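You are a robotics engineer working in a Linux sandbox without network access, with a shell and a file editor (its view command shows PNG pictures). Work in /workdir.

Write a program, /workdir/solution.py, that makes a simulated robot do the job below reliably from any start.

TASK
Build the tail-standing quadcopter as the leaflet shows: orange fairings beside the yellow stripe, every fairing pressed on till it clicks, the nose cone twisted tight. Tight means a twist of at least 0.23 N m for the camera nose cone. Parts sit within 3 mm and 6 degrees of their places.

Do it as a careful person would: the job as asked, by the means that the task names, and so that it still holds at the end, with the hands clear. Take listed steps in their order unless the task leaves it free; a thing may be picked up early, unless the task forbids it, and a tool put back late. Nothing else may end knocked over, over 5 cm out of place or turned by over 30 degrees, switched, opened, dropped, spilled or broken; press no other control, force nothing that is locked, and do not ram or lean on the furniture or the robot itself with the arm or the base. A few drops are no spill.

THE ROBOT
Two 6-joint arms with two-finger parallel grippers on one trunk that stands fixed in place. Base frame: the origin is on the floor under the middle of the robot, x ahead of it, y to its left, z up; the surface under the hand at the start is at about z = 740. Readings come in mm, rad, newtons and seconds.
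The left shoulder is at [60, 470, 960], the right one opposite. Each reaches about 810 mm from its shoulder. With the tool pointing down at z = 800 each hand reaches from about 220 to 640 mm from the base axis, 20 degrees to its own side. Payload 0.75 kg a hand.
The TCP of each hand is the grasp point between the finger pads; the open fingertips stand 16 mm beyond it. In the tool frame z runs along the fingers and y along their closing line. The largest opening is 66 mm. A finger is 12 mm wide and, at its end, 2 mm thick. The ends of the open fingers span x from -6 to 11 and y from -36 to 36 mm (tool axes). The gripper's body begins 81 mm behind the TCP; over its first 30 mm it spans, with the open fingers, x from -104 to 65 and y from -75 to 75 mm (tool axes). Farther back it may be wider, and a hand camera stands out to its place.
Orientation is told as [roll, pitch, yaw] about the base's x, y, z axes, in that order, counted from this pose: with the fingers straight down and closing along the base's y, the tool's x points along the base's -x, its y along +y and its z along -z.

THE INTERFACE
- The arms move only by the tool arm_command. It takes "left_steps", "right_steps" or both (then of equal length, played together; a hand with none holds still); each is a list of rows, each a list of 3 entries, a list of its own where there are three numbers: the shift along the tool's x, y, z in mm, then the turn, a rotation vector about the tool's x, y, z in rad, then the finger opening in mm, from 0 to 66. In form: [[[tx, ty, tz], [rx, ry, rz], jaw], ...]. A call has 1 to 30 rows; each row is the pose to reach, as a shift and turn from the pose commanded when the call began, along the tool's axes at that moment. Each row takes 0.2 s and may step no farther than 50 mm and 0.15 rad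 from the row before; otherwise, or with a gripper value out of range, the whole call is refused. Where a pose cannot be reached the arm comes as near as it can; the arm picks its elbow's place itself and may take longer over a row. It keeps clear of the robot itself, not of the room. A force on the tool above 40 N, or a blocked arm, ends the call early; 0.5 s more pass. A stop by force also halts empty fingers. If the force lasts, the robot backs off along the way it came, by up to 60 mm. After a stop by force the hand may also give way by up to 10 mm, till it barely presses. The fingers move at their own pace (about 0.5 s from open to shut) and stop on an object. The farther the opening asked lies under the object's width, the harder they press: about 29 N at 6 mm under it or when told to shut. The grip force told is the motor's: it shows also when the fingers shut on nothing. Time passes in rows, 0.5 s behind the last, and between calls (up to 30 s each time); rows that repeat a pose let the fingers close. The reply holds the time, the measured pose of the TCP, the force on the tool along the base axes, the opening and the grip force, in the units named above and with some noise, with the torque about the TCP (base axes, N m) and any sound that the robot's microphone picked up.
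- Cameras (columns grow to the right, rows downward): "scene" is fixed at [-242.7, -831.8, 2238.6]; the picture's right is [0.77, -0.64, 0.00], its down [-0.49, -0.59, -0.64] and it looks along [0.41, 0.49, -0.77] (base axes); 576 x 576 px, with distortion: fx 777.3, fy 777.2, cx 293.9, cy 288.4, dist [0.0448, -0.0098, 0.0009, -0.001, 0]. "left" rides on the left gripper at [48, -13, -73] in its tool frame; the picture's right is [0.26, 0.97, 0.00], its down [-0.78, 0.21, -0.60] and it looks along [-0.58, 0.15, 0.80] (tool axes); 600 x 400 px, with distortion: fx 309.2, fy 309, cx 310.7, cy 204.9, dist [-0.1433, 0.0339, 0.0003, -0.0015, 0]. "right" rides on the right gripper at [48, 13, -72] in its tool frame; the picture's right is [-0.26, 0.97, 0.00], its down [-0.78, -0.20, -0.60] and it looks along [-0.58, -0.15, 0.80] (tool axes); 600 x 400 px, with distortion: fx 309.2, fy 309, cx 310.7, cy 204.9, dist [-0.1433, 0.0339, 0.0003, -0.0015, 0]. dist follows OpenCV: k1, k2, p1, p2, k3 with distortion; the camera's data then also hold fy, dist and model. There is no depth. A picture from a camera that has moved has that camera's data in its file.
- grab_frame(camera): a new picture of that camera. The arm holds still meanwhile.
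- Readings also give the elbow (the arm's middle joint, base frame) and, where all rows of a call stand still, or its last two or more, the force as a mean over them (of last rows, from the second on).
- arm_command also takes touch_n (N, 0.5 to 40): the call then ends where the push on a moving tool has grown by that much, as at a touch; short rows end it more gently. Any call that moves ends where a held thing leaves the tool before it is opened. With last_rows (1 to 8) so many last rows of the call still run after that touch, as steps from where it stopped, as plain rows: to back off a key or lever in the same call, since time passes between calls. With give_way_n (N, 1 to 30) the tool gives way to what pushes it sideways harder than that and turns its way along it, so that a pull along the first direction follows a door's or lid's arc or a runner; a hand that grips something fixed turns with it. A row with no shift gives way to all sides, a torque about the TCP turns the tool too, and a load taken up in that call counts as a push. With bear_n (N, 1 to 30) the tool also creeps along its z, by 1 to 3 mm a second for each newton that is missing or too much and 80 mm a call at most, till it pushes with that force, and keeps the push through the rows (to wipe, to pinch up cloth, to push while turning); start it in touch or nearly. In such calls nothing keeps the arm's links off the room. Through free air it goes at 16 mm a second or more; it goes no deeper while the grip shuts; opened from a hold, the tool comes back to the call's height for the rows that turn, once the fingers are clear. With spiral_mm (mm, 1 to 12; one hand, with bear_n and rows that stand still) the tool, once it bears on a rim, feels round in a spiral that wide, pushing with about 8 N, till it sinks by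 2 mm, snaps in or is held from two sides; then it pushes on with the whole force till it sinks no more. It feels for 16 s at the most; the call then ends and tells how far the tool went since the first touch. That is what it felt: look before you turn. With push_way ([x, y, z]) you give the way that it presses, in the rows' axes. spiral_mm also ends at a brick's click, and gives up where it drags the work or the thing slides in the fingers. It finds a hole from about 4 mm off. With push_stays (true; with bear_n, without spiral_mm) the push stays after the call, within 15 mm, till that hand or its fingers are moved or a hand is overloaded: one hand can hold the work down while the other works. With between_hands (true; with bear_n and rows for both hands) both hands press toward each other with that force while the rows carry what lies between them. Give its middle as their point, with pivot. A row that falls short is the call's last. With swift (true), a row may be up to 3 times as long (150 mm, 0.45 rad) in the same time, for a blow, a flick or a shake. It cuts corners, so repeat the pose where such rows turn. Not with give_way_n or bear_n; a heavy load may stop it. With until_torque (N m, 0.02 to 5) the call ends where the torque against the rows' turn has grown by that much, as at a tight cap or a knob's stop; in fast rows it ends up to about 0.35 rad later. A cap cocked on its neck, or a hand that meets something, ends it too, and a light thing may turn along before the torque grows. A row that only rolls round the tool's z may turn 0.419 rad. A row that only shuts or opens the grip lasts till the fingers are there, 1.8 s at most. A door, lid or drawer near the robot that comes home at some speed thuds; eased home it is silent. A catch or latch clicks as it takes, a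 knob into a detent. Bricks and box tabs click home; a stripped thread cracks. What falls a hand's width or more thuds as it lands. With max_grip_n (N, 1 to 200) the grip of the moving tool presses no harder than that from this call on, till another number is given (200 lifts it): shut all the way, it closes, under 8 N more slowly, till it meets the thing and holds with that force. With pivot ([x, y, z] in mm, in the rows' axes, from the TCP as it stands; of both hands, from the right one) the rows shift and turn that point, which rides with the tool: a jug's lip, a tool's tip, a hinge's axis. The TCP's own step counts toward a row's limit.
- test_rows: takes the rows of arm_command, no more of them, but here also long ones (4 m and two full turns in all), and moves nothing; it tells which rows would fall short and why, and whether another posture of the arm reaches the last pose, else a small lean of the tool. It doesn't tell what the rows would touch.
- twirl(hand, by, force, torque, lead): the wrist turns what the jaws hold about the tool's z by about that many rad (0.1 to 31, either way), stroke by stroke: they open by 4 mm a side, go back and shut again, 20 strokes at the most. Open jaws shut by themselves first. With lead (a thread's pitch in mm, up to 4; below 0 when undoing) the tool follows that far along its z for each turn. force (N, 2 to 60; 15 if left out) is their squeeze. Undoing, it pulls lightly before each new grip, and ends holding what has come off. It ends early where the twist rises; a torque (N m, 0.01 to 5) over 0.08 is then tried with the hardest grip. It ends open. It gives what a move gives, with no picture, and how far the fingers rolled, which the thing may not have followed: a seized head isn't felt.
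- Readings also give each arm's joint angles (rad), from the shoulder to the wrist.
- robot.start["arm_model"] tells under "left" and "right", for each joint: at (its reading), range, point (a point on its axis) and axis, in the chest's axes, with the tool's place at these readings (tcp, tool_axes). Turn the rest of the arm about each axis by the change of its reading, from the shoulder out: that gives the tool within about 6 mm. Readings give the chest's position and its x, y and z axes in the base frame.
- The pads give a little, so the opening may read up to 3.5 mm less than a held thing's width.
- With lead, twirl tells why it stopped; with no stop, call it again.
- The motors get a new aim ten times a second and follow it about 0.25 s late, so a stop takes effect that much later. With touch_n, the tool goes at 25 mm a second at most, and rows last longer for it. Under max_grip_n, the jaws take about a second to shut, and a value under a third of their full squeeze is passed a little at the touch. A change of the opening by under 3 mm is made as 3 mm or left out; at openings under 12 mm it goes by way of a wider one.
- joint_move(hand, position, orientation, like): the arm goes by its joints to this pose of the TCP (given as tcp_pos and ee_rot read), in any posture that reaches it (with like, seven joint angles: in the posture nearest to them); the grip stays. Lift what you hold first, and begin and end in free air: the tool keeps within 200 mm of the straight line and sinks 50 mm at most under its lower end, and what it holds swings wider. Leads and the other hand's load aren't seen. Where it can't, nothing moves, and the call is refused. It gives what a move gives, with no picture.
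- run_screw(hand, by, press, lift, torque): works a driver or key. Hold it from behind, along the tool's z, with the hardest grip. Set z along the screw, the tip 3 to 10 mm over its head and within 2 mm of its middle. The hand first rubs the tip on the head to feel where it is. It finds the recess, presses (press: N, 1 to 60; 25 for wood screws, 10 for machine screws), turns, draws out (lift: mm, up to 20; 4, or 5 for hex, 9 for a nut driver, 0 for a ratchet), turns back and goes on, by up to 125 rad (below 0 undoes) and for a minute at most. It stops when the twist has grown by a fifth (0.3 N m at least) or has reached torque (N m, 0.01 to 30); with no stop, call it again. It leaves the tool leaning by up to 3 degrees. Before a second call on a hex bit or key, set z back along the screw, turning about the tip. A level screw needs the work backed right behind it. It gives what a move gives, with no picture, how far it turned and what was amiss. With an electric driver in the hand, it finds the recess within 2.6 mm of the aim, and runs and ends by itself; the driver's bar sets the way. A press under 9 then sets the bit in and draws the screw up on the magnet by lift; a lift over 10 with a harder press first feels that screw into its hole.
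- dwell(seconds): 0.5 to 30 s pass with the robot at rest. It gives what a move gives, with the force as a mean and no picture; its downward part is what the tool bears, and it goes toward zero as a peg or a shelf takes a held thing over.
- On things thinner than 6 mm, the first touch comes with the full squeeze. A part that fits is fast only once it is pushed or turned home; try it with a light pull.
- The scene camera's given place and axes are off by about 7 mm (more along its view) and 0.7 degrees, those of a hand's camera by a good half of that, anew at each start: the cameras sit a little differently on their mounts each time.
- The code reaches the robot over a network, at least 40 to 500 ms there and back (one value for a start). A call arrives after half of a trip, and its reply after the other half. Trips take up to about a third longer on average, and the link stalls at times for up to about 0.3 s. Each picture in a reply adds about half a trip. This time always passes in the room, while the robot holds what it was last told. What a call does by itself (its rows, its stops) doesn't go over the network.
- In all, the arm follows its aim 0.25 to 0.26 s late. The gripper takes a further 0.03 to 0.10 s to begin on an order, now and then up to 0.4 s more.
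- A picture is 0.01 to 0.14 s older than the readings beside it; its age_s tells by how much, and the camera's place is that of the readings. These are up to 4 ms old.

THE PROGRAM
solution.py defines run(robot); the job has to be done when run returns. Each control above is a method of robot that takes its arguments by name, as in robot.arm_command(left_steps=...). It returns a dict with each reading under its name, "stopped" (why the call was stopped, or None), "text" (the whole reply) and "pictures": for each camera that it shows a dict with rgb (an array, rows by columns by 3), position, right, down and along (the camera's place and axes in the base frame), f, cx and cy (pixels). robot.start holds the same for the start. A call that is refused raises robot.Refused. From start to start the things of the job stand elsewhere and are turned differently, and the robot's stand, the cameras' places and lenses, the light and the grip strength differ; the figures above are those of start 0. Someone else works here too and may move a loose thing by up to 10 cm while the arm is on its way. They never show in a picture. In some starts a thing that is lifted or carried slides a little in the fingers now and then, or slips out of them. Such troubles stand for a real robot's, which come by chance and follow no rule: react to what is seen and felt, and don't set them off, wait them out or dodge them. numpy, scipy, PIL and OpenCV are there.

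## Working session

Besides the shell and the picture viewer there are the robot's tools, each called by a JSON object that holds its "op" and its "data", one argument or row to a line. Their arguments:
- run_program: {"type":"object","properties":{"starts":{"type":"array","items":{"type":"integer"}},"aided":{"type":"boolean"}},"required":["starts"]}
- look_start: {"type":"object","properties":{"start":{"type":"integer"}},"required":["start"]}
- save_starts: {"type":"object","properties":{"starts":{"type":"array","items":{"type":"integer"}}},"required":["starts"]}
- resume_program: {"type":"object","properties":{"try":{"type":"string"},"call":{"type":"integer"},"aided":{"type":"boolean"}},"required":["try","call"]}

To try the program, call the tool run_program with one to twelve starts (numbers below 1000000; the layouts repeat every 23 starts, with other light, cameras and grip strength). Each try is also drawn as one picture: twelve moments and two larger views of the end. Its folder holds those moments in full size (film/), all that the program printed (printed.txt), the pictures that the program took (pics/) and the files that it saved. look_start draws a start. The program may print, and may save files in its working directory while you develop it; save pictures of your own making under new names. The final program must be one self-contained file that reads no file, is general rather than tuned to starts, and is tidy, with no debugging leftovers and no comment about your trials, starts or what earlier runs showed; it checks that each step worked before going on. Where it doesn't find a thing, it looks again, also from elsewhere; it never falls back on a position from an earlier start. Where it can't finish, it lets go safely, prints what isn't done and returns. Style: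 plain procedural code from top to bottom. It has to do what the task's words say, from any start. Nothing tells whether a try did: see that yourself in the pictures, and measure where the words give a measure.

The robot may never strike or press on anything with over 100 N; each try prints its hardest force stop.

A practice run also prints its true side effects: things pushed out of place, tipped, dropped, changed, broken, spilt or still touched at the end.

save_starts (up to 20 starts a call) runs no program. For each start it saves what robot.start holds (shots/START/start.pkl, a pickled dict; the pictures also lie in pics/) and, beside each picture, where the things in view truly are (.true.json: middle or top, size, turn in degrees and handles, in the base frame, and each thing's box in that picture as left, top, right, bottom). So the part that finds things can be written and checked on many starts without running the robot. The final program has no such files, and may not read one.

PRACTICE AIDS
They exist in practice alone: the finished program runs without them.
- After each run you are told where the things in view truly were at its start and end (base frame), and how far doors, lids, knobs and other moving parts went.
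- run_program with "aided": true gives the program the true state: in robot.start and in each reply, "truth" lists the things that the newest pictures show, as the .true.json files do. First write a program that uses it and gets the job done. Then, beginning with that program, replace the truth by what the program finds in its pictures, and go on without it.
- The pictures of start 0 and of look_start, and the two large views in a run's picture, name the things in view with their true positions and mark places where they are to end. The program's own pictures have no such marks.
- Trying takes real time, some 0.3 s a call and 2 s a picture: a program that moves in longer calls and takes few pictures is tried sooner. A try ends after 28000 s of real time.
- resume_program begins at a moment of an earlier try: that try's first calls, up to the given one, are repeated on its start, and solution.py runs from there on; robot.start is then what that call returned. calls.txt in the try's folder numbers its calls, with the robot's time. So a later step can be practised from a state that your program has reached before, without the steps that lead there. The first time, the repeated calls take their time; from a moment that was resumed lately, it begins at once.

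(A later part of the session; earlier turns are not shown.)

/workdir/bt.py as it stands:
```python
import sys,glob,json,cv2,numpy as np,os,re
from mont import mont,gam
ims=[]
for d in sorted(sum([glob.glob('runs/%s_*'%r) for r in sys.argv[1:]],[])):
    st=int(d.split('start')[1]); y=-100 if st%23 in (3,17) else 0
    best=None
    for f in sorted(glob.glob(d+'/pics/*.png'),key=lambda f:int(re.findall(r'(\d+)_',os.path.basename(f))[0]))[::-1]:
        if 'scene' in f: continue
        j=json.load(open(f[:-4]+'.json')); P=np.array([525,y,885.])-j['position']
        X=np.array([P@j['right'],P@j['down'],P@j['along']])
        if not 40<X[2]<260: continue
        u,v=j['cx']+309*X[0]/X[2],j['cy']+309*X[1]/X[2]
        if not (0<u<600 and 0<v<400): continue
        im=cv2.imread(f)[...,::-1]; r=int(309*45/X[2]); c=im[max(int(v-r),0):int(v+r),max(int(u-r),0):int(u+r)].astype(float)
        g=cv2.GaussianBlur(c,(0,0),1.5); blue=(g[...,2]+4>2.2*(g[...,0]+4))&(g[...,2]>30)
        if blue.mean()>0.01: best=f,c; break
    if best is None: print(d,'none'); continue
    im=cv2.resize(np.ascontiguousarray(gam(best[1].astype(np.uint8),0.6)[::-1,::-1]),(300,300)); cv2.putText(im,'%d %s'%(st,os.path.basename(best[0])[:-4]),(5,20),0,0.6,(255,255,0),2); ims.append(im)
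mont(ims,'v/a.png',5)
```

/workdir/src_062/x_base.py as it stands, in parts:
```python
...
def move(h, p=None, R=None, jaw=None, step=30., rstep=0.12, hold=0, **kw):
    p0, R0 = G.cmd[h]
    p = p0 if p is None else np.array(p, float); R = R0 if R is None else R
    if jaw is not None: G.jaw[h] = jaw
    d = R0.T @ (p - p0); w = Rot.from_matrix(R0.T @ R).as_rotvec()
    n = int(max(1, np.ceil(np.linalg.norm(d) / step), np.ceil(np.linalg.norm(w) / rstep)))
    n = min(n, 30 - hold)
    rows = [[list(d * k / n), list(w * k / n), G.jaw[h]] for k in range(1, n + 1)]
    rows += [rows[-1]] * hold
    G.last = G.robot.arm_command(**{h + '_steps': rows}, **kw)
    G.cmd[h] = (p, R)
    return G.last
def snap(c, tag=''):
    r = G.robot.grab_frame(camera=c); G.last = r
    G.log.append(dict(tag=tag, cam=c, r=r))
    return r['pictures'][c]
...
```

View /workdir/v/a.png

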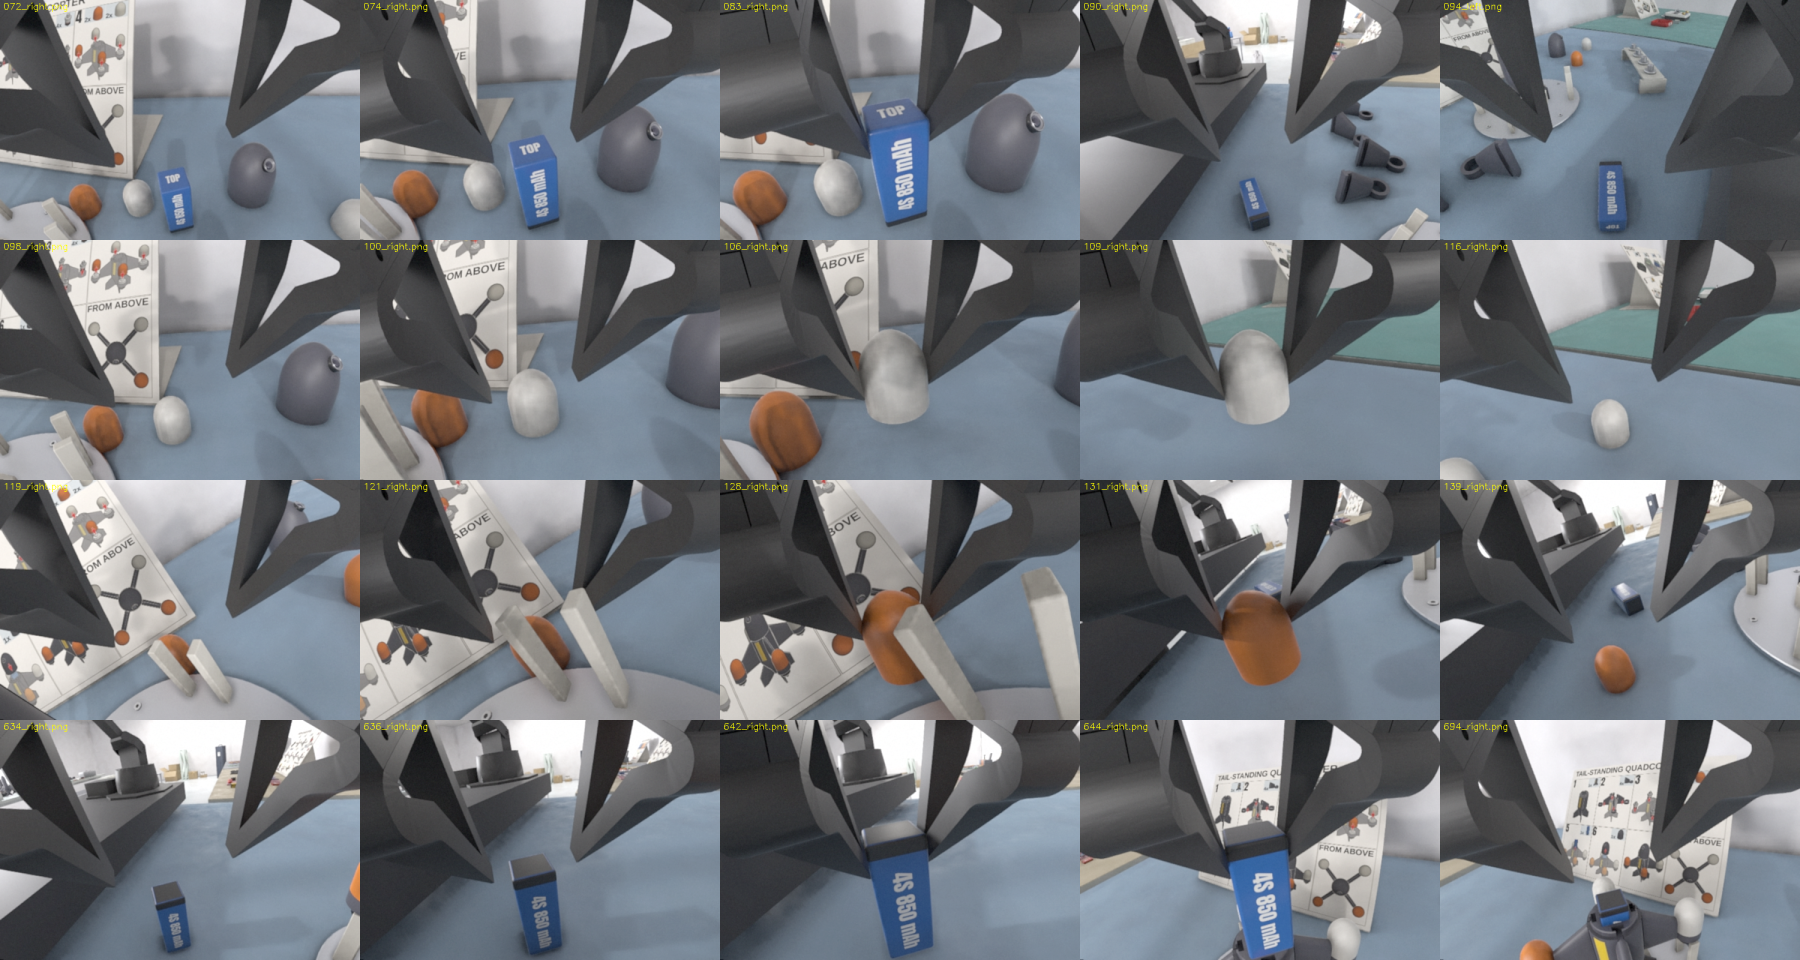

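{"op": "run_program", "data": {
  "starts": [314,265,282,283,284,285,286,287,288,289]
}}

```text
start 314: the program ran to its end; ended at 1335 s after 628 calls; force stops 0; side effects: none; picture: runs/063_start314/film.png
truly, at the start (base frame, mm): wing middle [435.0, 144.0, 772.0], turned 25.0 degrees; wing motor middle [336.0, -192.0, 771.0], turned 38.0 degrees; wing middle [479.0, 215.0, 772.0], turned 5.0 degrees; wing motor middle [369.0, -235.0, 771.0], turned 38.0 degrees; wing middle [434.0, 296.0, 772.0], turned -32.0 degrees; wing motor middle [401.0, -277.0, 771.0], turned 38.0 degrees; wing middle [463.0, 405.0, 772.0], turned -15.0 degrees; wing motor middle [434.0, -320.0, 771.0], turned 38.0 degrees; blue battery middle [638.0, -175.0, 777.0], turned -69.0 degrees; white fairing middle [654.0, -122.0, 761.0], turned 3.0 degrees; white fairing middle [639.0, -361.0, 761.0], turned 34.0 degrees; orange fairing middle [637.0, -53.0, 761.0], turned -34.0 degrees; orange fairing middle [573.0, -223.0, 761.0], turned 16.0 degrees; camera nose cone middle [688.0, -260.0, 778.0], turned -57.0 degrees; striped fuselage middle [525.0, 0.0, 812.0], turned -90.0 degrees; motor stand middle [385.0, -256.0, 759.0], turned -52.0 degrees
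truly, at the end (base frame, mm): wing middle [481.0, 44.0, 838.0], turned 135.0 degrees; wing motor middle [589.0, 63.0, 811.0], turned 46.0 degrees; wing middle [569.0, -44.0, 838.0], turned -45.0 degrees; wing middle [569.0, 44.0, 838.0], turned 44.0 degrees; wing middle [481.0, -44.0, 838.0], turned -135.0 degrees; white fairing middle [589.0, 63.0, 839.0], turned -149.0 degrees; white fairing middle [589.0, -63.0, 839.0], turned 42.0 degrees; orange fairing middle [461.0, -64.0, 839.0], turned 8.0 degrees; orange fairing middle [461.0, 64.0, 839.0], turned -82.0 degrees; camera nose cone middle [525.0, 0.0, 909.0], turned -91.0 degrees; motor stand middle [384.0, -257.0, 759.0], turned -53.0 degrees
The quadcopter is built.

start 265: the program ran to its end; ended at 1431 s after 711 calls; force stops 0; side effects: none; picture: runs/063_start265/film.png
truly, at the start (base frame, mm): wing middle [486.0, 124.0, 772.0], turned 22.0 degrees; wing motor middle [375.0, -211.0, 771.0], turned 33.0 degrees; wing middle [549.0, 213.0, 772.0], turned -8.0 degrees; wing motor middle [404.0, -256.0, 771.0], turned 33.0 degrees; wing middle [532.0, 271.0, 772.0], turned -2.0 degrees; wing motor middle [434.0, -301.0, 771.0], turned 33.0 degrees; wing middle [491.0, 363.0, 772.0], turned -19.0 degrees; wing motor middle [464.0, -346.0, 771.0], turned 33.0 degrees; blue battery middle [644.0, -168.0, 777.0], turned -37.0 degrees; white fairing middle [572.0, -237.0, 761.0], turned 32.0 degrees; white fairing middle [702.0, -325.0, 761.0], turned 29.0 degrees; orange fairing middle [559.0, -118.0, 761.0], turned -15.0 degrees; orange fairing middle [568.0, -331.0, 761.0], turned -25.0 degrees; camera nose cone middle [745.0, -180.0, 778.0], turned -102.0 degrees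; striped fuselage middle [525.0, 0.0, 812.0], turned -90.0 degrees; motor stand middle [419.0, -278.0, 759.0], turned -57.0 degrees
truly, at the end (base frame, mm): wing middle [569.0, 44.0, 838.0], turned 46.0 degrees; wing motor middle [588.0, 64.0, 811.0], turned 10.0 degrees; wing middle [481.0, 45.0, 838.0], turned 135.0 degrees; wing middle [569.0, -44.0, 838.0], turned -45.0 degrees; wing middle [481.0, -44.0, 838.0], turned -135.0 degrees; white fairing middle [588.0, 64.0, 839.0], turned 75.0 degrees; white fairing middle [588.0, -64.0, 839.0], turned 148.0 degrees; orange fairing middle [462.0, 64.0, 839.0], turned -111.0 degrees; orange fairing middle [461.0, -63.0, 839.0], turned -74.0 degrees; camera nose cone middle [525.0, 0.0, 909.0], turned -92.0 degrees
The quadcopter is built.

start 282: the program ran to its end; ended at 1471 s after 686 calls; force stops 0; side effects: none; picture: runs/063_start282/film.png
truly, at the start (base frame, mm): wing middle [440.0, 158.0, 772.0], turned -28.0 degrees; wing motor middle [366.0, -152.0, 771.0], turned 20.0 degrees; wing middle [437.0, 233.0, 772.0], turned -1.0 degrees; wing motor middle [384.0, -202.0, 771.0], turned 20.0 degrees; wing middle [554.0, 243.0, 772.0], turned -9.0 degrees; wing motor middle [403.0, -253.0, 771.0], turned 20.0 degrees; wing middle [543.0, 391.0, 772.0], turned 28.0 degrees; wing motor middle [422.0, -304.0, 771.0], turned 20.0 degrees; blue battery middle [680.0, -55.0, 777.0], turned -67.0 degrees; white fairing middle [569.0, -222.0, 761.0], turned 29.0 degrees; white fairing middle [500.0, -263.0, 761.0], turned -18.0 degrees; orange fairing middle [633.0, -112.0, 761.0], turned 31.0 degrees; orange fairing middle [585.0, -321.0, 761.0], turned 37.0 degrees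; camera nose cone middle [678.0, -189.0, 778.0], turned -73.0 degrees; motor stand middle [394.0, -228.0, 759.0], turned -70.0 degrees; striped fuselage middle [525.0, 0.0, 812.0], turned -90.0 degrees
truly, at the end (base frame, mm): wing middle [480.0, -44.0, 838.0], turned -135.0 degrees; wing motor middle [589.0, 63.0, 811.0], turned 45.0 degrees; wing middle [481.0, 44.0, 838.0], turned 136.0 degrees; wing middle [570.0, 44.0, 838.0], turned 45.0 degrees; wing middle [569.0, -45.0, 838.0], turned -46.0 degrees; white fairing middle [588.0, -64.0, 839.0], turned 151.0 degrees; white fairing middle [589.0, 63.0, 839.0], turned -25.0 degrees; orange fairing middle [461.0, -63.0, 839.0], turned 63.0 degrees; orange fairing middle [461.0, 63.0, 839.0], turned 77.0 degrees; camera nose cone middle [525.0, 0.0, 909.0], turned -90.0 degrees
The quadcopter is built.

start 283: the program ran to its end; ended at 1239 s after 592 calls; force stops 0; side effects: none; picture: runs/063_start283/film.png
truly, at the start (base frame, mm): wing middle [568.0, 129.0, 772.0], turned -24.0 degrees; wing motor middle [452.0, -129.0, 771.0], turned -22.0 degrees; wing middle [428.0, 209.0, 772.0], turned -9.0 degrees; wing motor middle [432.0, -179.0, 771.0], turned -22.0 degrees; wing middle [430.0, 287.0, 772.0], turned 19.0 degrees; wing motor middle [412.0, -229.0, 771.0], turned -22.0 degrees; wing middle [599.0, 374.0, 772.0], turned -7.0 degrees; wing motor middle [391.0, -279.0, 771.0], turned -22.0 degrees; blue battery middle [662.0, -153.0, 777.0], turned -15.0 degrees; white fairing middle [528.0, -246.0, 761.0], turned -4.0 degrees; white fairing middle [498.0, -364.0, 761.0], turned -8.0 degrees; orange fairing middle [574.0, -153.0, 761.0], turned -2.0 degrees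; orange fairing middle [536.0, -302.0, 761.0], turned 15.0 degrees; camera nose cone middle [649.0, -291.0, 778.0], turned -70.0 degrees; motor stand middle [422.0, -204.0, 759.0], turned -112.0 degrees; striped fuselage middle [525.0, 0.0, 812.0], turned -90.0 degrees
truly, at the end (base frame, mm): wing middle [481.0, -44.0, 838.0], turned -135.0 degrees; wing middle [569.0, -44.0, 838.0], turned -45.0 degrees; wing middle [481.0, 44.0, 838.0], turned 135.0 degrees; wing middle [569.0, 44.0, 838.0], turned 44.0 degrees; white fairing middle [589.0, 63.0, 839.0], turned 26.0 degrees; white fairing middle [588.0, -64.0, 839.0], turned -17.0 degrees; orange fairing middle [462.0, 64.0, 839.0], turned -104.0 degrees; orange fairing middle [461.0, -64.0, 839.0], turned -27.0 degrees; camera nose cone middle [525.0, 0.0, 909.0], turned -87.0 degrees
The quadcopter is built.

start 284: the program ran to its end; ended at 1195 s after 617 calls; force stops 0; side effects: none; picture: runs/063_start284/film.png
truly, at the start (base frame, mm): wing middle [437.0, 128.0, 772.0], turned -13.0 degrees; wing motor middle [417.0, -146.0, 771.0], turned -2.0 degrees; wing middle [521.0, 229.0, 772.0], turned -21.0 degrees; wing motor middle [415.0, -200.0, 771.0], turned -2.0 degrees; wing middle [446.0, 296.0, 772.0], turned 2.0 degrees; wing motor middle [413.0, -254.0, 771.0], turned -2.0 degrees; wing middle [526.0, 404.0, 772.0], turned -10.0 degrees; wing motor middle [411.0, -308.0, 771.0], turned -2.0 degrees; blue battery middle [641.0, -121.0, 777.0], turned -55.0 degrees; white fairing middle [605.0, -233.0, 761.0], turned -13.0 degrees; white fairing middle [584.0, -405.0, 761.0], turned -28.0 degrees; orange fairing middle [511.0, -179.0, 761.0], turned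 30.0 degrees; orange fairing middle [601.0, -327.0, 761.0], turned -30.0 degrees; camera nose cone middle [738.0, -232.0, 778.0], turned -129.0 degrees; motor stand middle [414.0, -227.0, 759.0], turned -92.0 degrees; striped fuselage middle [525.0, 0.0, 812.0], turned -90.0 degrees
truly, at the end (base frame, mm): wing middle [570.0, -44.0, 838.0], turned -44.0 degrees; wing motor middle [589.0, 64.0, 811.0], turned -21.0 degrees; wing middle [481.0, 45.0, 838.0], turned 135.0 degrees; wing middle [569.0, 45.0, 838.0], turned 45.0 degrees; wing middle [481.0, -44.0, 838.0], turned -135.0 degrees; white fairing middle [589.0, 64.0, 839.0], turned 152.0 degrees; white fairing middle [589.0, -63.0, 839.0], turned -34.0 degrees; orange fairing middle [462.0, -64.0, 839.0], turned 116.0 degrees; orange fairing middle [462.0, 64.0, 839.0], turned -129.0 degrees; camera nose cone middle [525.0, 0.0, 909.0], turned -90.0 degrees
The quadcopter is built.

start 285: the program ran to its end; ended at 1380 s after 655 calls; force stops 0; side effects: none; picture: runs/063_start285/film.png
truly, at the start (base frame, mm): wing middle [547.0, 124.0, 772.0], turned -3.0 degrees; wing motor middle [347.0, -91.0, 771.0], turned 18.0 degrees; wing middle [634.0, 211.0, 772.0], turned -13.0 degrees; wing motor middle [363.0, -142.0, 771.0], turned 18.0 degrees; wing middle [554.0, 297.0, 772.0], turned 14.0 degrees; wing motor middle [380.0, -194.0, 771.0], turned 18.0 degrees; wing middle [516.0, 413.0, 772.0], turned 26.0 degrees; wing motor middle [396.0, -245.0, 771.0], turned 18.0 degrees; blue battery middle [685.0, -176.0, 777.0], turned -63.0 degrees; white fairing middle [470.0, -224.0, 761.0], turned 1.0 degrees; white fairing middle [590.0, -372.0, 761.0], turned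 9.0 degrees; orange fairing middle [645.0, -105.0, 761.0], turned 7.0 degrees; orange fairing middle [540.0, -293.0, 761.0], turned 15.0 degrees; camera nose cone middle [683.0, -249.0, 778.0], turned -107.0 degrees; motor stand middle [371.0, -168.0, 759.0], turned -72.0 degrees; striped fuselage middle [525.0, 0.0, 812.0], turned -90.0 degrees
truly, at the end (base frame, mm): wing middle [481.0, -44.0, 838.0], turned -135.0 degrees; wing motor middle [589.0, 63.0, 811.0], turned 55.0 degrees; wing middle [481.0, 45.0, 838.0], turned 135.0 degrees; wing middle [569.0, -44.0, 838.0], turned -45.0 degrees; wing middle [570.0, 44.0, 838.0], turned 44.0 degrees; white fairing middle [590.0, 63.0, 839.0], turned 8.0 degrees; white fairing middle [589.0, -63.0, 839.0], turned 23.0 degrees; orange fairing middle [462.0, -64.0, 839.0], turned 34.0 degrees; orange fairing middle [462.0, 64.0, 839.0], turned -73.0 degrees; camera nose cone middle [525.0, 0.0, 909.0], turned -90.0 degrees
The quadcopter is built.

start 286: the program ran to its end; ended at 1643 s after 827 calls; force stops 0; side effects: none; picture: runs/063_start286/film.png
truly, at the start (base frame, mm): wing middle [599.0, 149.0, 772.0], turned 15.0 degrees; wing motor middle [427.0, -219.0, 771.0], turned -18.0 degrees; wing middle [429.0, 264.0, 772.0], turned -26.0 degrees; wing motor middle [410.0, -271.0, 771.0], turned -18.0 degrees; wing middle [612.0, 235.0, 772.0], turned 34.0 degrees; wing motor middle [394.0, -322.0, 771.0], turned -18.0 degrees; wing middle [541.0, 383.0, 772.0], turned -10.0 degrees; wing motor middle [377.0, -374.0, 771.0], turned -18.0 degrees; blue battery middle [704.0, -122.0, 777.0], turned -55.0 degrees; white fairing middle [512.0, -146.0, 761.0], turned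 29.0 degrees; white fairing middle [512.0, -258.0, 761.0], turned -14.0 degrees; orange fairing middle [576.0, -147.0, 761.0], turned -14.0 degrees; orange fairing middle [585.0, -248.0, 761.0], turned 22.0 degrees; camera nose cone middle [713.0, -216.0, 778.0], turned -93.0 degrees; motor stand middle [402.0, -296.0, 759.0], turned -108.0 degrees; striped fuselage middle [525.0, 0.0, 812.0], turned -90.0 degrees
truly, at the end (base frame, mm): wing middle [570.0, -44.0, 838.0], turned -44.0 degrees; wing middle [481.0, 44.0, 838.0], turned 135.0 degrees; wing middle [481.0, -44.0, 838.0], turned -135.0 degrees; wing middle [569.0, 44.0, 838.0], turned 45.0 degrees; white fairing middle [588.0, 64.0, 839.0], turned 168.0 degrees; white fairing middle [589.0, -63.0, 839.0], turned -24.0 degrees; orange fairing middle [462.0, -64.0, 839.0], turned -23.0 degrees; orange fairing middle [462.0, 64.0, 839.0], turned -73.0 degrees; camera nose cone middle [525.0, 0.0, 909.0], turned -86.0 degrees
The quadcopter is built.

start 287: the program ran to its end; ended at 1466 s after 770 calls; force stops 0; side effects: none; picture: runs/063_start287/film.png
truly, at the start (base frame, mm): wing middle [521.0, 138.0, 772.0], turned -27.0 degrees; wing motor middle [466.0, -140.0, 771.0], turned 6.0 degrees; wing middle [490.0, 229.0, 772.0], turned -7.0 degrees; wing motor middle [472.0, -194.0, 771.0], turned 6.0 degrees; wing middle [511.0, 310.0, 772.0], turned -7.0 degrees; wing motor middle [478.0, -248.0, 771.0], turned 6.0 degrees; wing middle [561.0, 397.0, 772.0], turned -10.0 degrees; wing motor middle [484.0, -301.0, 771.0], turned 6.0 degrees; blue battery middle [674.0, -160.0, 777.0], turned -42.0 degrees; white fairing middle [595.0, -237.0, 761.0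], turned 22.0 degrees; white fairing middle [651.0, -359.0, 761.0], turned -31.0 degrees; orange fairing middle [607.0, -154.0, 761.0], turned -22.0 degrees; orange fairing middle [555.0, -311.0, 761.0], turned -17.0 degrees; camera nose cone middle [668.0, -280.0, 778.0], turned -87.0 degrees; striped fuselage middle [525.0, 0.0, 812.0], turned -90.0 degrees; scrap tray middle [545.0, -980.0, 752.0], turned -90.0 degrees
truly, at the end (base frame, mm): wing middle [481.0, -44.0, 838.0], turned -135.0 degrees; wing motor middle [589.0, 63.0, 811.0], turned -49.0 degrees; wing middle [569.0, -44.0, 838.0], turned -45.0 degrees; wing middle [570.0, 44.0, 838.0], turned 45.0 degrees; wing middle [481.0, 45.0, 838.0], turned 134.0 degrees; white fairing middle [589.0, 63.0, 839.0], turned -168.0 degrees; white fairing middle [589.0, -64.0, 839.0], turned -12.0 degrees; orange fairing middle [462.0, 64.0, 839.0], turned -73.0 degrees; orange fairing middle [461.0, -64.0, 839.0], turned 30.0 degrees; camera nose cone middle [525.0, 0.0, 909.0], turned -88.0 degrees
The quadcopter is built.

start 288: the program ran to its end; ended at 1492 s after 739 calls; force stops 0; side effects: none; picture: runs/063_start288/film.png
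truly, at the start (base frame, mm): wing middle [486.0, 124.0, 772.0], turned 22.0 degrees; wing motor middle [375.0, -211.0, 771.0], turned 33.0 degrees; wing middle [549.0, 213.0, 772.0], turned -8.0 degrees; wing motor middle [404.0, -256.0, 771.0], turned 33.0 degrees; wing middle [532.0, 271.0, 772.0], turned -2.0 degrees; wing motor middle [434.0, -301.0, 771.0], turned 33.0 degrees; wing middle [491.0, 363.0, 772.0], turned -19.0 degrees; wing motor middle [464.0, -346.0, 771.0], turned 33.0 degrees; blue battery middle [644.0, -168.0, 777.0], turned -37.0 degrees; white fairing middle [572.0, -237.0, 761.0], turned 32.0 degrees; white fairing middle [702.0, -325.0, 761.0], turned 29.0 degrees; orange fairing middle [559.0, -118.0, 761.0], turned -15.0 degrees; orange fairing middle [568.0, -331.0, 761.0], turned -25.0 degrees; camera nose cone middle [745.0, -180.0, 778.0], turned -102.0 degrees; motor stand middle [419.0, -278.0, 759.0], turned -57.0 degrees; striped fuselage middle [525.0, 0.0, 812.0], turned -90.0 degrees
truly, at the end (base frame, mm): wing middle [481.0, -44.0, 838.0], turned -135.0 degrees; wing middle [569.0, -44.0, 838.0], turned -45.0 degrees; wing middle [481.0, 44.0, 838.0], turned 135.0 degrees; wing middle [569.0, 44.0, 838.0], turned 45.0 degrees; white fairing middle [588.0, 64.0, 839.0], turned 51.0 degrees; white fairing middle [589.0, -63.0, 839.0], turned 59.0 degrees; orange fairing middle [461.0, 64.0, 839.0], turned -109.0 degrees; orange fairing middle [461.0, -63.0, 839.0], turned -69.0 degrees; camera nose cone middle [525.0, 0.0, 909.0], turned -90.0 degrees; motor stand middle [418.0, -278.0, 759.0], turned -57.0 degrees
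The quadcopter is built.

start 289: the program ran to its end; ended at 1287 s after 667 calls; force stops 0; side effects: none; picture: runs/063_start289/film.png
truly, at the start (base frame, mm): wing middle [493.0, 153.0, 772.0], turned -12.0 degrees; wing motor middle [445.0, -209.0, 771.0], turned 17.0 degrees; wing middle [628.0, 124.0, 772.0], turned -31.0 degrees; wing motor middle [461.0, -261.0, 771.0], turned 17.0 degrees; wing middle [419.0, 246.0, 772.0], turned 18.0 degrees; wing motor middle [476.0, -312.0, 771.0], turned 17.0 degrees; wing middle [426.0, 380.0, 772.0], turned 2.0 degrees; wing motor middle [492.0, -364.0, 771.0], turned 17.0 degrees; blue battery middle [645.0, -152.0, 777.0], turned -73.0 degrees; white fairing middle [478.0, -132.0, 761.0], turned 23.0 degrees; white fairing middle [656.0, -367.0, 761.0], turned -23.0 degrees; orange fairing middle [577.0, -169.0, 761.0], turned 14.0 degrees; orange fairing middle [564.0, -297.0, 761.0], turned 4.0 degrees; camera nose cone middle [639.0, -279.0, 778.0], turned -89.0 degrees; striped fuselage middle [525.0, 0.0, 812.0], turned -90.0 degrees; scrap tray middle [545.0, -980.0, 752.0], turned -90.0 degrees
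truly, at the end (base frame, mm): wing middle [569.0, -44.0, 838.0], turned -45.0 degrees; wing middle [481.0, -44.0, 838.0], turned -135.0 degrees; wing middle [481.0, 45.0, 838.0], turned 134.0 degrees; wing middle [570.0, 44.0, 838.0], turned 44.0 degrees; wing motor middle [590.0, 63.0, 811.0], turned -53.0 degrees; white fairing middle [588.0, -64.0, 839.0], turned 28.0 degrees; white fairing middle [589.0, 63.0, 839.0], turned 165.0 degrees; orange fairing middle [462.0, -64.0, 839.0], turned 48.0 degrees; orange fairing middle [462.0, 64.0, 839.0], turned -109.0 degrees; camera nose cone middle [525.0, 0.0, 909.0], turned -91.0 degrees
The quadcopter is built.
```

```bash
cd /workdir; python3 bt.py 063; cmp solution.py final_062.py
```

```text
(no output)
```

View /workdir/v/a.png

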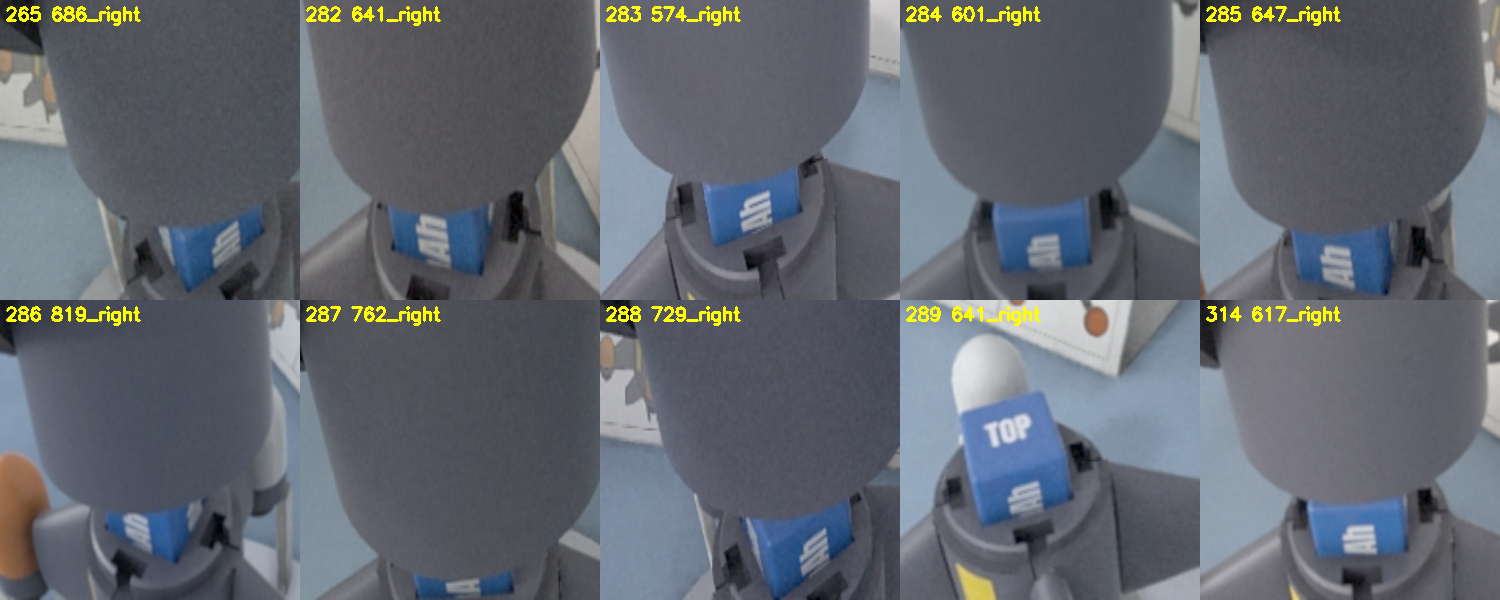

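```bash
cd /workdir; for r in 060_start261 060_start262 060_start264; do echo $r; grep -E " (twist|stroke|lens) " runs/$r/notes.txt | tail -12 | cut -c1-80 | tr '\n' ';'; echo; done; tail -45 runs/063_start286/calls.txt | tr '\n' ';' | sed 's/arm_command/a/g; s/grab_frame/G/g'
```

```text
060_start261
640 twist -41.14 0.12 ;641 twist -45.70 0.09 ;642 twist -50.18 0.18 ;643 twist -54.63 0.20 ;644 twist -59.06 0.29 ;648 stroke right 0.29 15.05 132.01 True;660 twist -4.53 0.27 ;661 twist -8.71 0.30 ;662 twist -13.45 0.31 ;663 twist -17.32 0.96 ;667 stroke right 0.96 -2.03 131.08 True;670 lens True 0.58 0.90;
060_start262
585 twist -50.55 0.20 ;586 twist -54.90 0.20 ;587 twist -59.26 0.25 ;591 stroke right 0.25 14.48 131.73 True;602 twist -4.09 0.35 ;603 twist -8.51 0.39 ;604 twist -13.41 0.38 ;605 twist -17.92 0.46 ;606 twist -20.00 0.49 ;607 twist -21.79 0.79 ;611 stroke left 0.79 -7.66 131.03 True;613 lens True 0.91 0.91;
060_start264
561 twist -45.70 0.14 ;562 twist -50.27 0.20 ;563 twist -54.69 0.24 ;564 twist -59.19 0.28 ;568 stroke left 0.28 15.03 131.76 True;578 twist -4.28 0.35 ;579 twist -8.85 0.37 ;580 twist -13.38 0.37 ;581 twist -18.28 0.41 ;582 twist -21.98 0.85 ;586 stroke left 0.85 -6.88 130.77 True;588 lens True 2.75 0.90;
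783 1569.6 s a;784 1572.2 s a;785 1573.8 s a;786 1575.5 s a;787 1576.9 s a;788 1578.4 s a;789 1579.9 s a;790 1581.5 s a;791 1582.9 s a;792 1584.4 s a;793 1585.8 s a;794 1587.3 s a;795 1588.7 s a;796 1590.2 s a;797 1591.6 s a;798 1593.1 s a;799 1594.5 s a;800 1595.6 s a;801 1597.2 s a;802 1599.5 s a;803 1599.6 s G;804 1602.9 s a;805 1603.0 s G;806 1605.2 s a;807 1605.4 s G;808 1607.2 s a;809 1609.9 s a;810 1612.6 s a;811 1615.2 s a;812 1617.9 s a;813 1619.5 s a;814 1621.2 s a;815 1622.6 s a;816 1624.1 s a;817 1625.5 s a;818 1627.0 s a;819 1628.2 s a;820 1629.5 s a;821 1630.5 s a;822 1632.2 s a;823 1634.4 s a;824 1634.5 s G;825 1636.7 s a;826 1636.8 s G;827 1642.5 s a;
```

```bash
cd /workdir; diff final_059.py solution.py | head -150; ls runs/062_start272/pics | grep png | sed 's/.png//' | sort -n | tr '\n' ' ' | sed 's/_right/r/g; s/_left/l/g; s/_scene/s/g'
```

```text
386c386
< STAND_HEIGHT, STAND_SEATS = 38.0, (-81, -27, 27, 81)
---
> STAND_HEIGHT, STAND_SEATS, BATTERY_HEIGHT = 38.0, (-81, -27, 27, 81), 73.6
388a389
> END_OVER_END = pose((0, 0, BATTERY_HEIGHT), np.diag([1.0, -1.0, -1.0]))
468a470
>     """The origin is under its foot, which has a black band."""
470c472
<     add_box(shape, (-13.65, 13.65), (-13.65, 13.65), (0, 73.6))
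---
>     add_box(shape, (-13.65, 13.65), (-13.65, 13.65), (0, BATTERY_HEIGHT))
986c988
<     battery=kind_of(BATTERY, 'blue', 1, QUARTER_TURN, QUARTER_TURN, [pose()], (1, 0, 0)),
---
>     battery=kind_of(BATTERY, 'blue', 1, QUARTER_TURN, QUARTER_TURN, [pose()], (1, 0, 0), (0, 0, -1)),
1004a1007,1018
> def without_holes(tint):
>     """A colour's map with what its patches span, such as lettering on them, counted in."""
>     full, square = np.zeros_like(tint), np.ones((5, 5), np.uint8)
>     patches = cv2.dilate((tint > 0.5).astype(np.uint8), square)
>     for border in cv2.findContours(patches, cv2.RETR_EXTERNAL, cv2.CHAIN_APPROX_SIMPLE)[0]:
>         if cv2.contourArea(border) > 100:
>             span = cv2.erode(cv2.fillConvexPoly(np.zeros_like(tint), cv2.convexHull(border), 1.0), square)
>             if (span * tint).sum() > 0.4 * span.sum():
>                 full += span
>     return np.minimum(tint + full, 1)
> 
> 
1023c1037
<                              orange=above(warmth, 0.9, 0.3), blue=above(-warmth, 0.2, 0.15),
---
>                              orange=above(warmth, 0.9, 0.3), blue=without_holes(above(-warmth, 0.2, 0.15)),
1157a1172,1178
> def colour_gain(view, kind, T, rival):
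>     """By what share of its outline a part at T covers its own colour better than at a rival pose."""
>     worth = 2 * tints(view)[KINDS[kind]['tint']] - 1
>     new, old = (cover(view, [(KINDS[kind]['shape'], place)]).astype(bool) & view['free'] for place in (T, rival))
>     return (worth[new].sum() - worth[old].sum()) / max(old.sum(), 1)
> 
> 
1164a1186,1207
> def foot_blueness(view, T, others):
>     """How blue the least blue belt near the foot of a battery at T is, or nan where that end can't be seen."""
>     belt = [(*corner[::order], z) for corner in itertools.product((-11, -9, -7, 7, 9, 11), (-13.9, 13.9))
>             for order in (1, -1) for z in (-1, 0, 1)]
>     values = []
>     for height in (2, 4, 6, 8):
>         points = apply(T @ pose((0, 0, height)), belt)
>         pixels = pixels_of(view, points)
>         seen = in_picture(view, pixels) & ~hidden(points, view['T'][:3, 3], [(BATTERY, T)] + list(others))
>         if seen.sum() < 9:
>             return np.nan
>         red, _, blue = sample(view['tone'], pixels[None, seen])[0].T
>         values.append(np.median(blue - red))
>     return max(min(values), 0) + 10
> 
> 
> def right_way_round(view, T, others):
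>     """The battery's outline is the same end over end, so its pose is reversed if the black band shows at the other end."""
>     reverse = T @ END_OVER_END
>     return reverse if sharpness(view, T) > 0.5 and foot_blueness(view, T, others) > 1.4 * foot_blueness(view, reverse, others) else T
> 
> 
1174a1218,1219
>     if kind == 'battery':
>         fit['T'] = right_way_round(view, fit['T'], others)
1187a1233
>     doubt = dict(motor=0.0, battery=0.5).get(kind, 0.15)
1191c1237
<             fit['worth'] = score + fit['share'] * min(1, 0.5 + fit['shown']) - 0.15 * (is_lying(T) and kind != 'motor')
---
>             fit['worth'] = score + fit['share'] * min(1, 0.5 + fit['shown']) - doubt * is_lying(T)
1198a1245,1246
>     if best and shape is BATTERY:
>         return max(found, key=lambda fit: fit['worth'] + 3 * colour_gain(view, kind, fit['T'], best['T']))
1977,1981c2025,2041
< def outdoes(fit, rival):
<     """Whether a fit is so much better than its rival that it is to be believed; the farther off it lies, the better it must be."""
<     off = gap(fit['T'], rival['T'])
<     near = np.linalg.norm(off[:3]) < 2.5 and np.linalg.norm(off[3:]) < 0.06
<     return fit['count'] > (1.2 if near else 1.5) * rival['count'] + 10 and (near or fit['share'] > 0.42)
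---
> def merit(fit):
>     return fit['count'] * fit['share']
> 
> 
> def outdoes(view, kind, tool, fit, rival):
>     """Whether a fit in the tool's frame is to be believed before its rival.
> 
>     One that lies far off must fit the edges much better and the colour no worse, or the colour much better.
>     The battery's lettering makes for false edges."""
>     shift, angle = np.linalg.norm(gap(fit['T'], rival['T']).reshape(2, 3), axis=1)
>     if shift < 2.5 and angle < 0.06:
>         return fit['count'] > 1.2 * rival['count'] + 10
>     ratio = merit(fit) / (merit(rival) + 1)
>     if fit['share'] < 0.42 or ratio < 1.15:
>         return False
>     gain = colour_gain(view, kind, tool @ fit['T'], tool @ rival['T'])
>     return gain > -0.06 if ratio > (2.2 if kind == 'battery' else 1.6) else gain > 0.2 and angle < 0.15
1987c2047
<     A part that fits poorly may have slid, but a partly hidden fairing shows too little to tell."""
---
>     It may have sunk or, if it fits poorly, have slid in any way, but a partly hidden fairing shows too little to tell."""
1996,1998c2056,2060
<     if best['share'] < 0.85 * thing['clear'] and not doubtful:
<         slid = [match(local, shape, start, spread, others, (6, 4, 3, 2, 1.5)) for start in slid_poses(local, shape, grip, others)]
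<         best = max([best] + [fit for fit in slid if outdoes(fit, best)], key=lambda fit: fit['count'] * fit['share'])
---
>     starts = [] if doubtful else [pose(-depth * tool[2, :3] * [1, 0, 1]) @ grip for depth in range(3, 28, 3)]
>     if starts and best['share'] < 0.9 * thing['clear']:
>         starts += slid_poses(local, shape, grip, others)
>     slid = [match(local, shape, start, spread, others, (6, 4, 3, 2, 1.5)) for start in starts]
>     best = max([best] + [fit for fit in slid if outdoes(view, thing['kind'], tool, fit, best)], key=merit)
2021a2084
>     print('A part (%s) is out of the %s hand before its time; looking for it.' % (thing['kind'], hand))
000l 000r 000s 006s 009r 012r 015r 018r 020r 024r 027r 030r 032r 035r 037r 041l 045l 048l 051l 053l 056l 059l 061l 064l 067l 069l 072l 074l 083l 085l 094l 099r 101r 107r 109r 119r 124r 128l 130l 133l 139l 142l 150l 162l 173l 188l 202l 208l 217l 227l 236l 246l 250l 257l 260l 262l 268l 270l 281l 286l 290r 293l 295l 302l 304l 315l 324l 326l 328l 336l 339l 346l 350r 352r 357r 359r 372r 381r 383r 386r 391r 393r 401r 411r 413r 415r 419r 423l 425l 432l 434l 441l 446l 450r 452r 457r 459r 471r 483r 492r 498r 500r 502r 507r 509r 521r 526r 528r 530r 535r 537r 546r 551r 553r 555r 558r 560r 567r 570r 577r 580l 582l 588l 590l 604l 613l 616r 618r 626r 629r 642r 652r 663r 665r 667r 672r 675r 684r 694r 696r 698r 703r 705r 713r 722r 724r 726r 733r 735r 748r 756r 763r 772r 781r 791r 799r 809r 817r 825r 829r 836r 838r 840r 847r 849r 858r 866r 868r 871r 873r 876r 878r 885r 887r 895r 905r 913r 923r 928r 938r 940r 942r 967r 969r 971r 984r 987l 
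```

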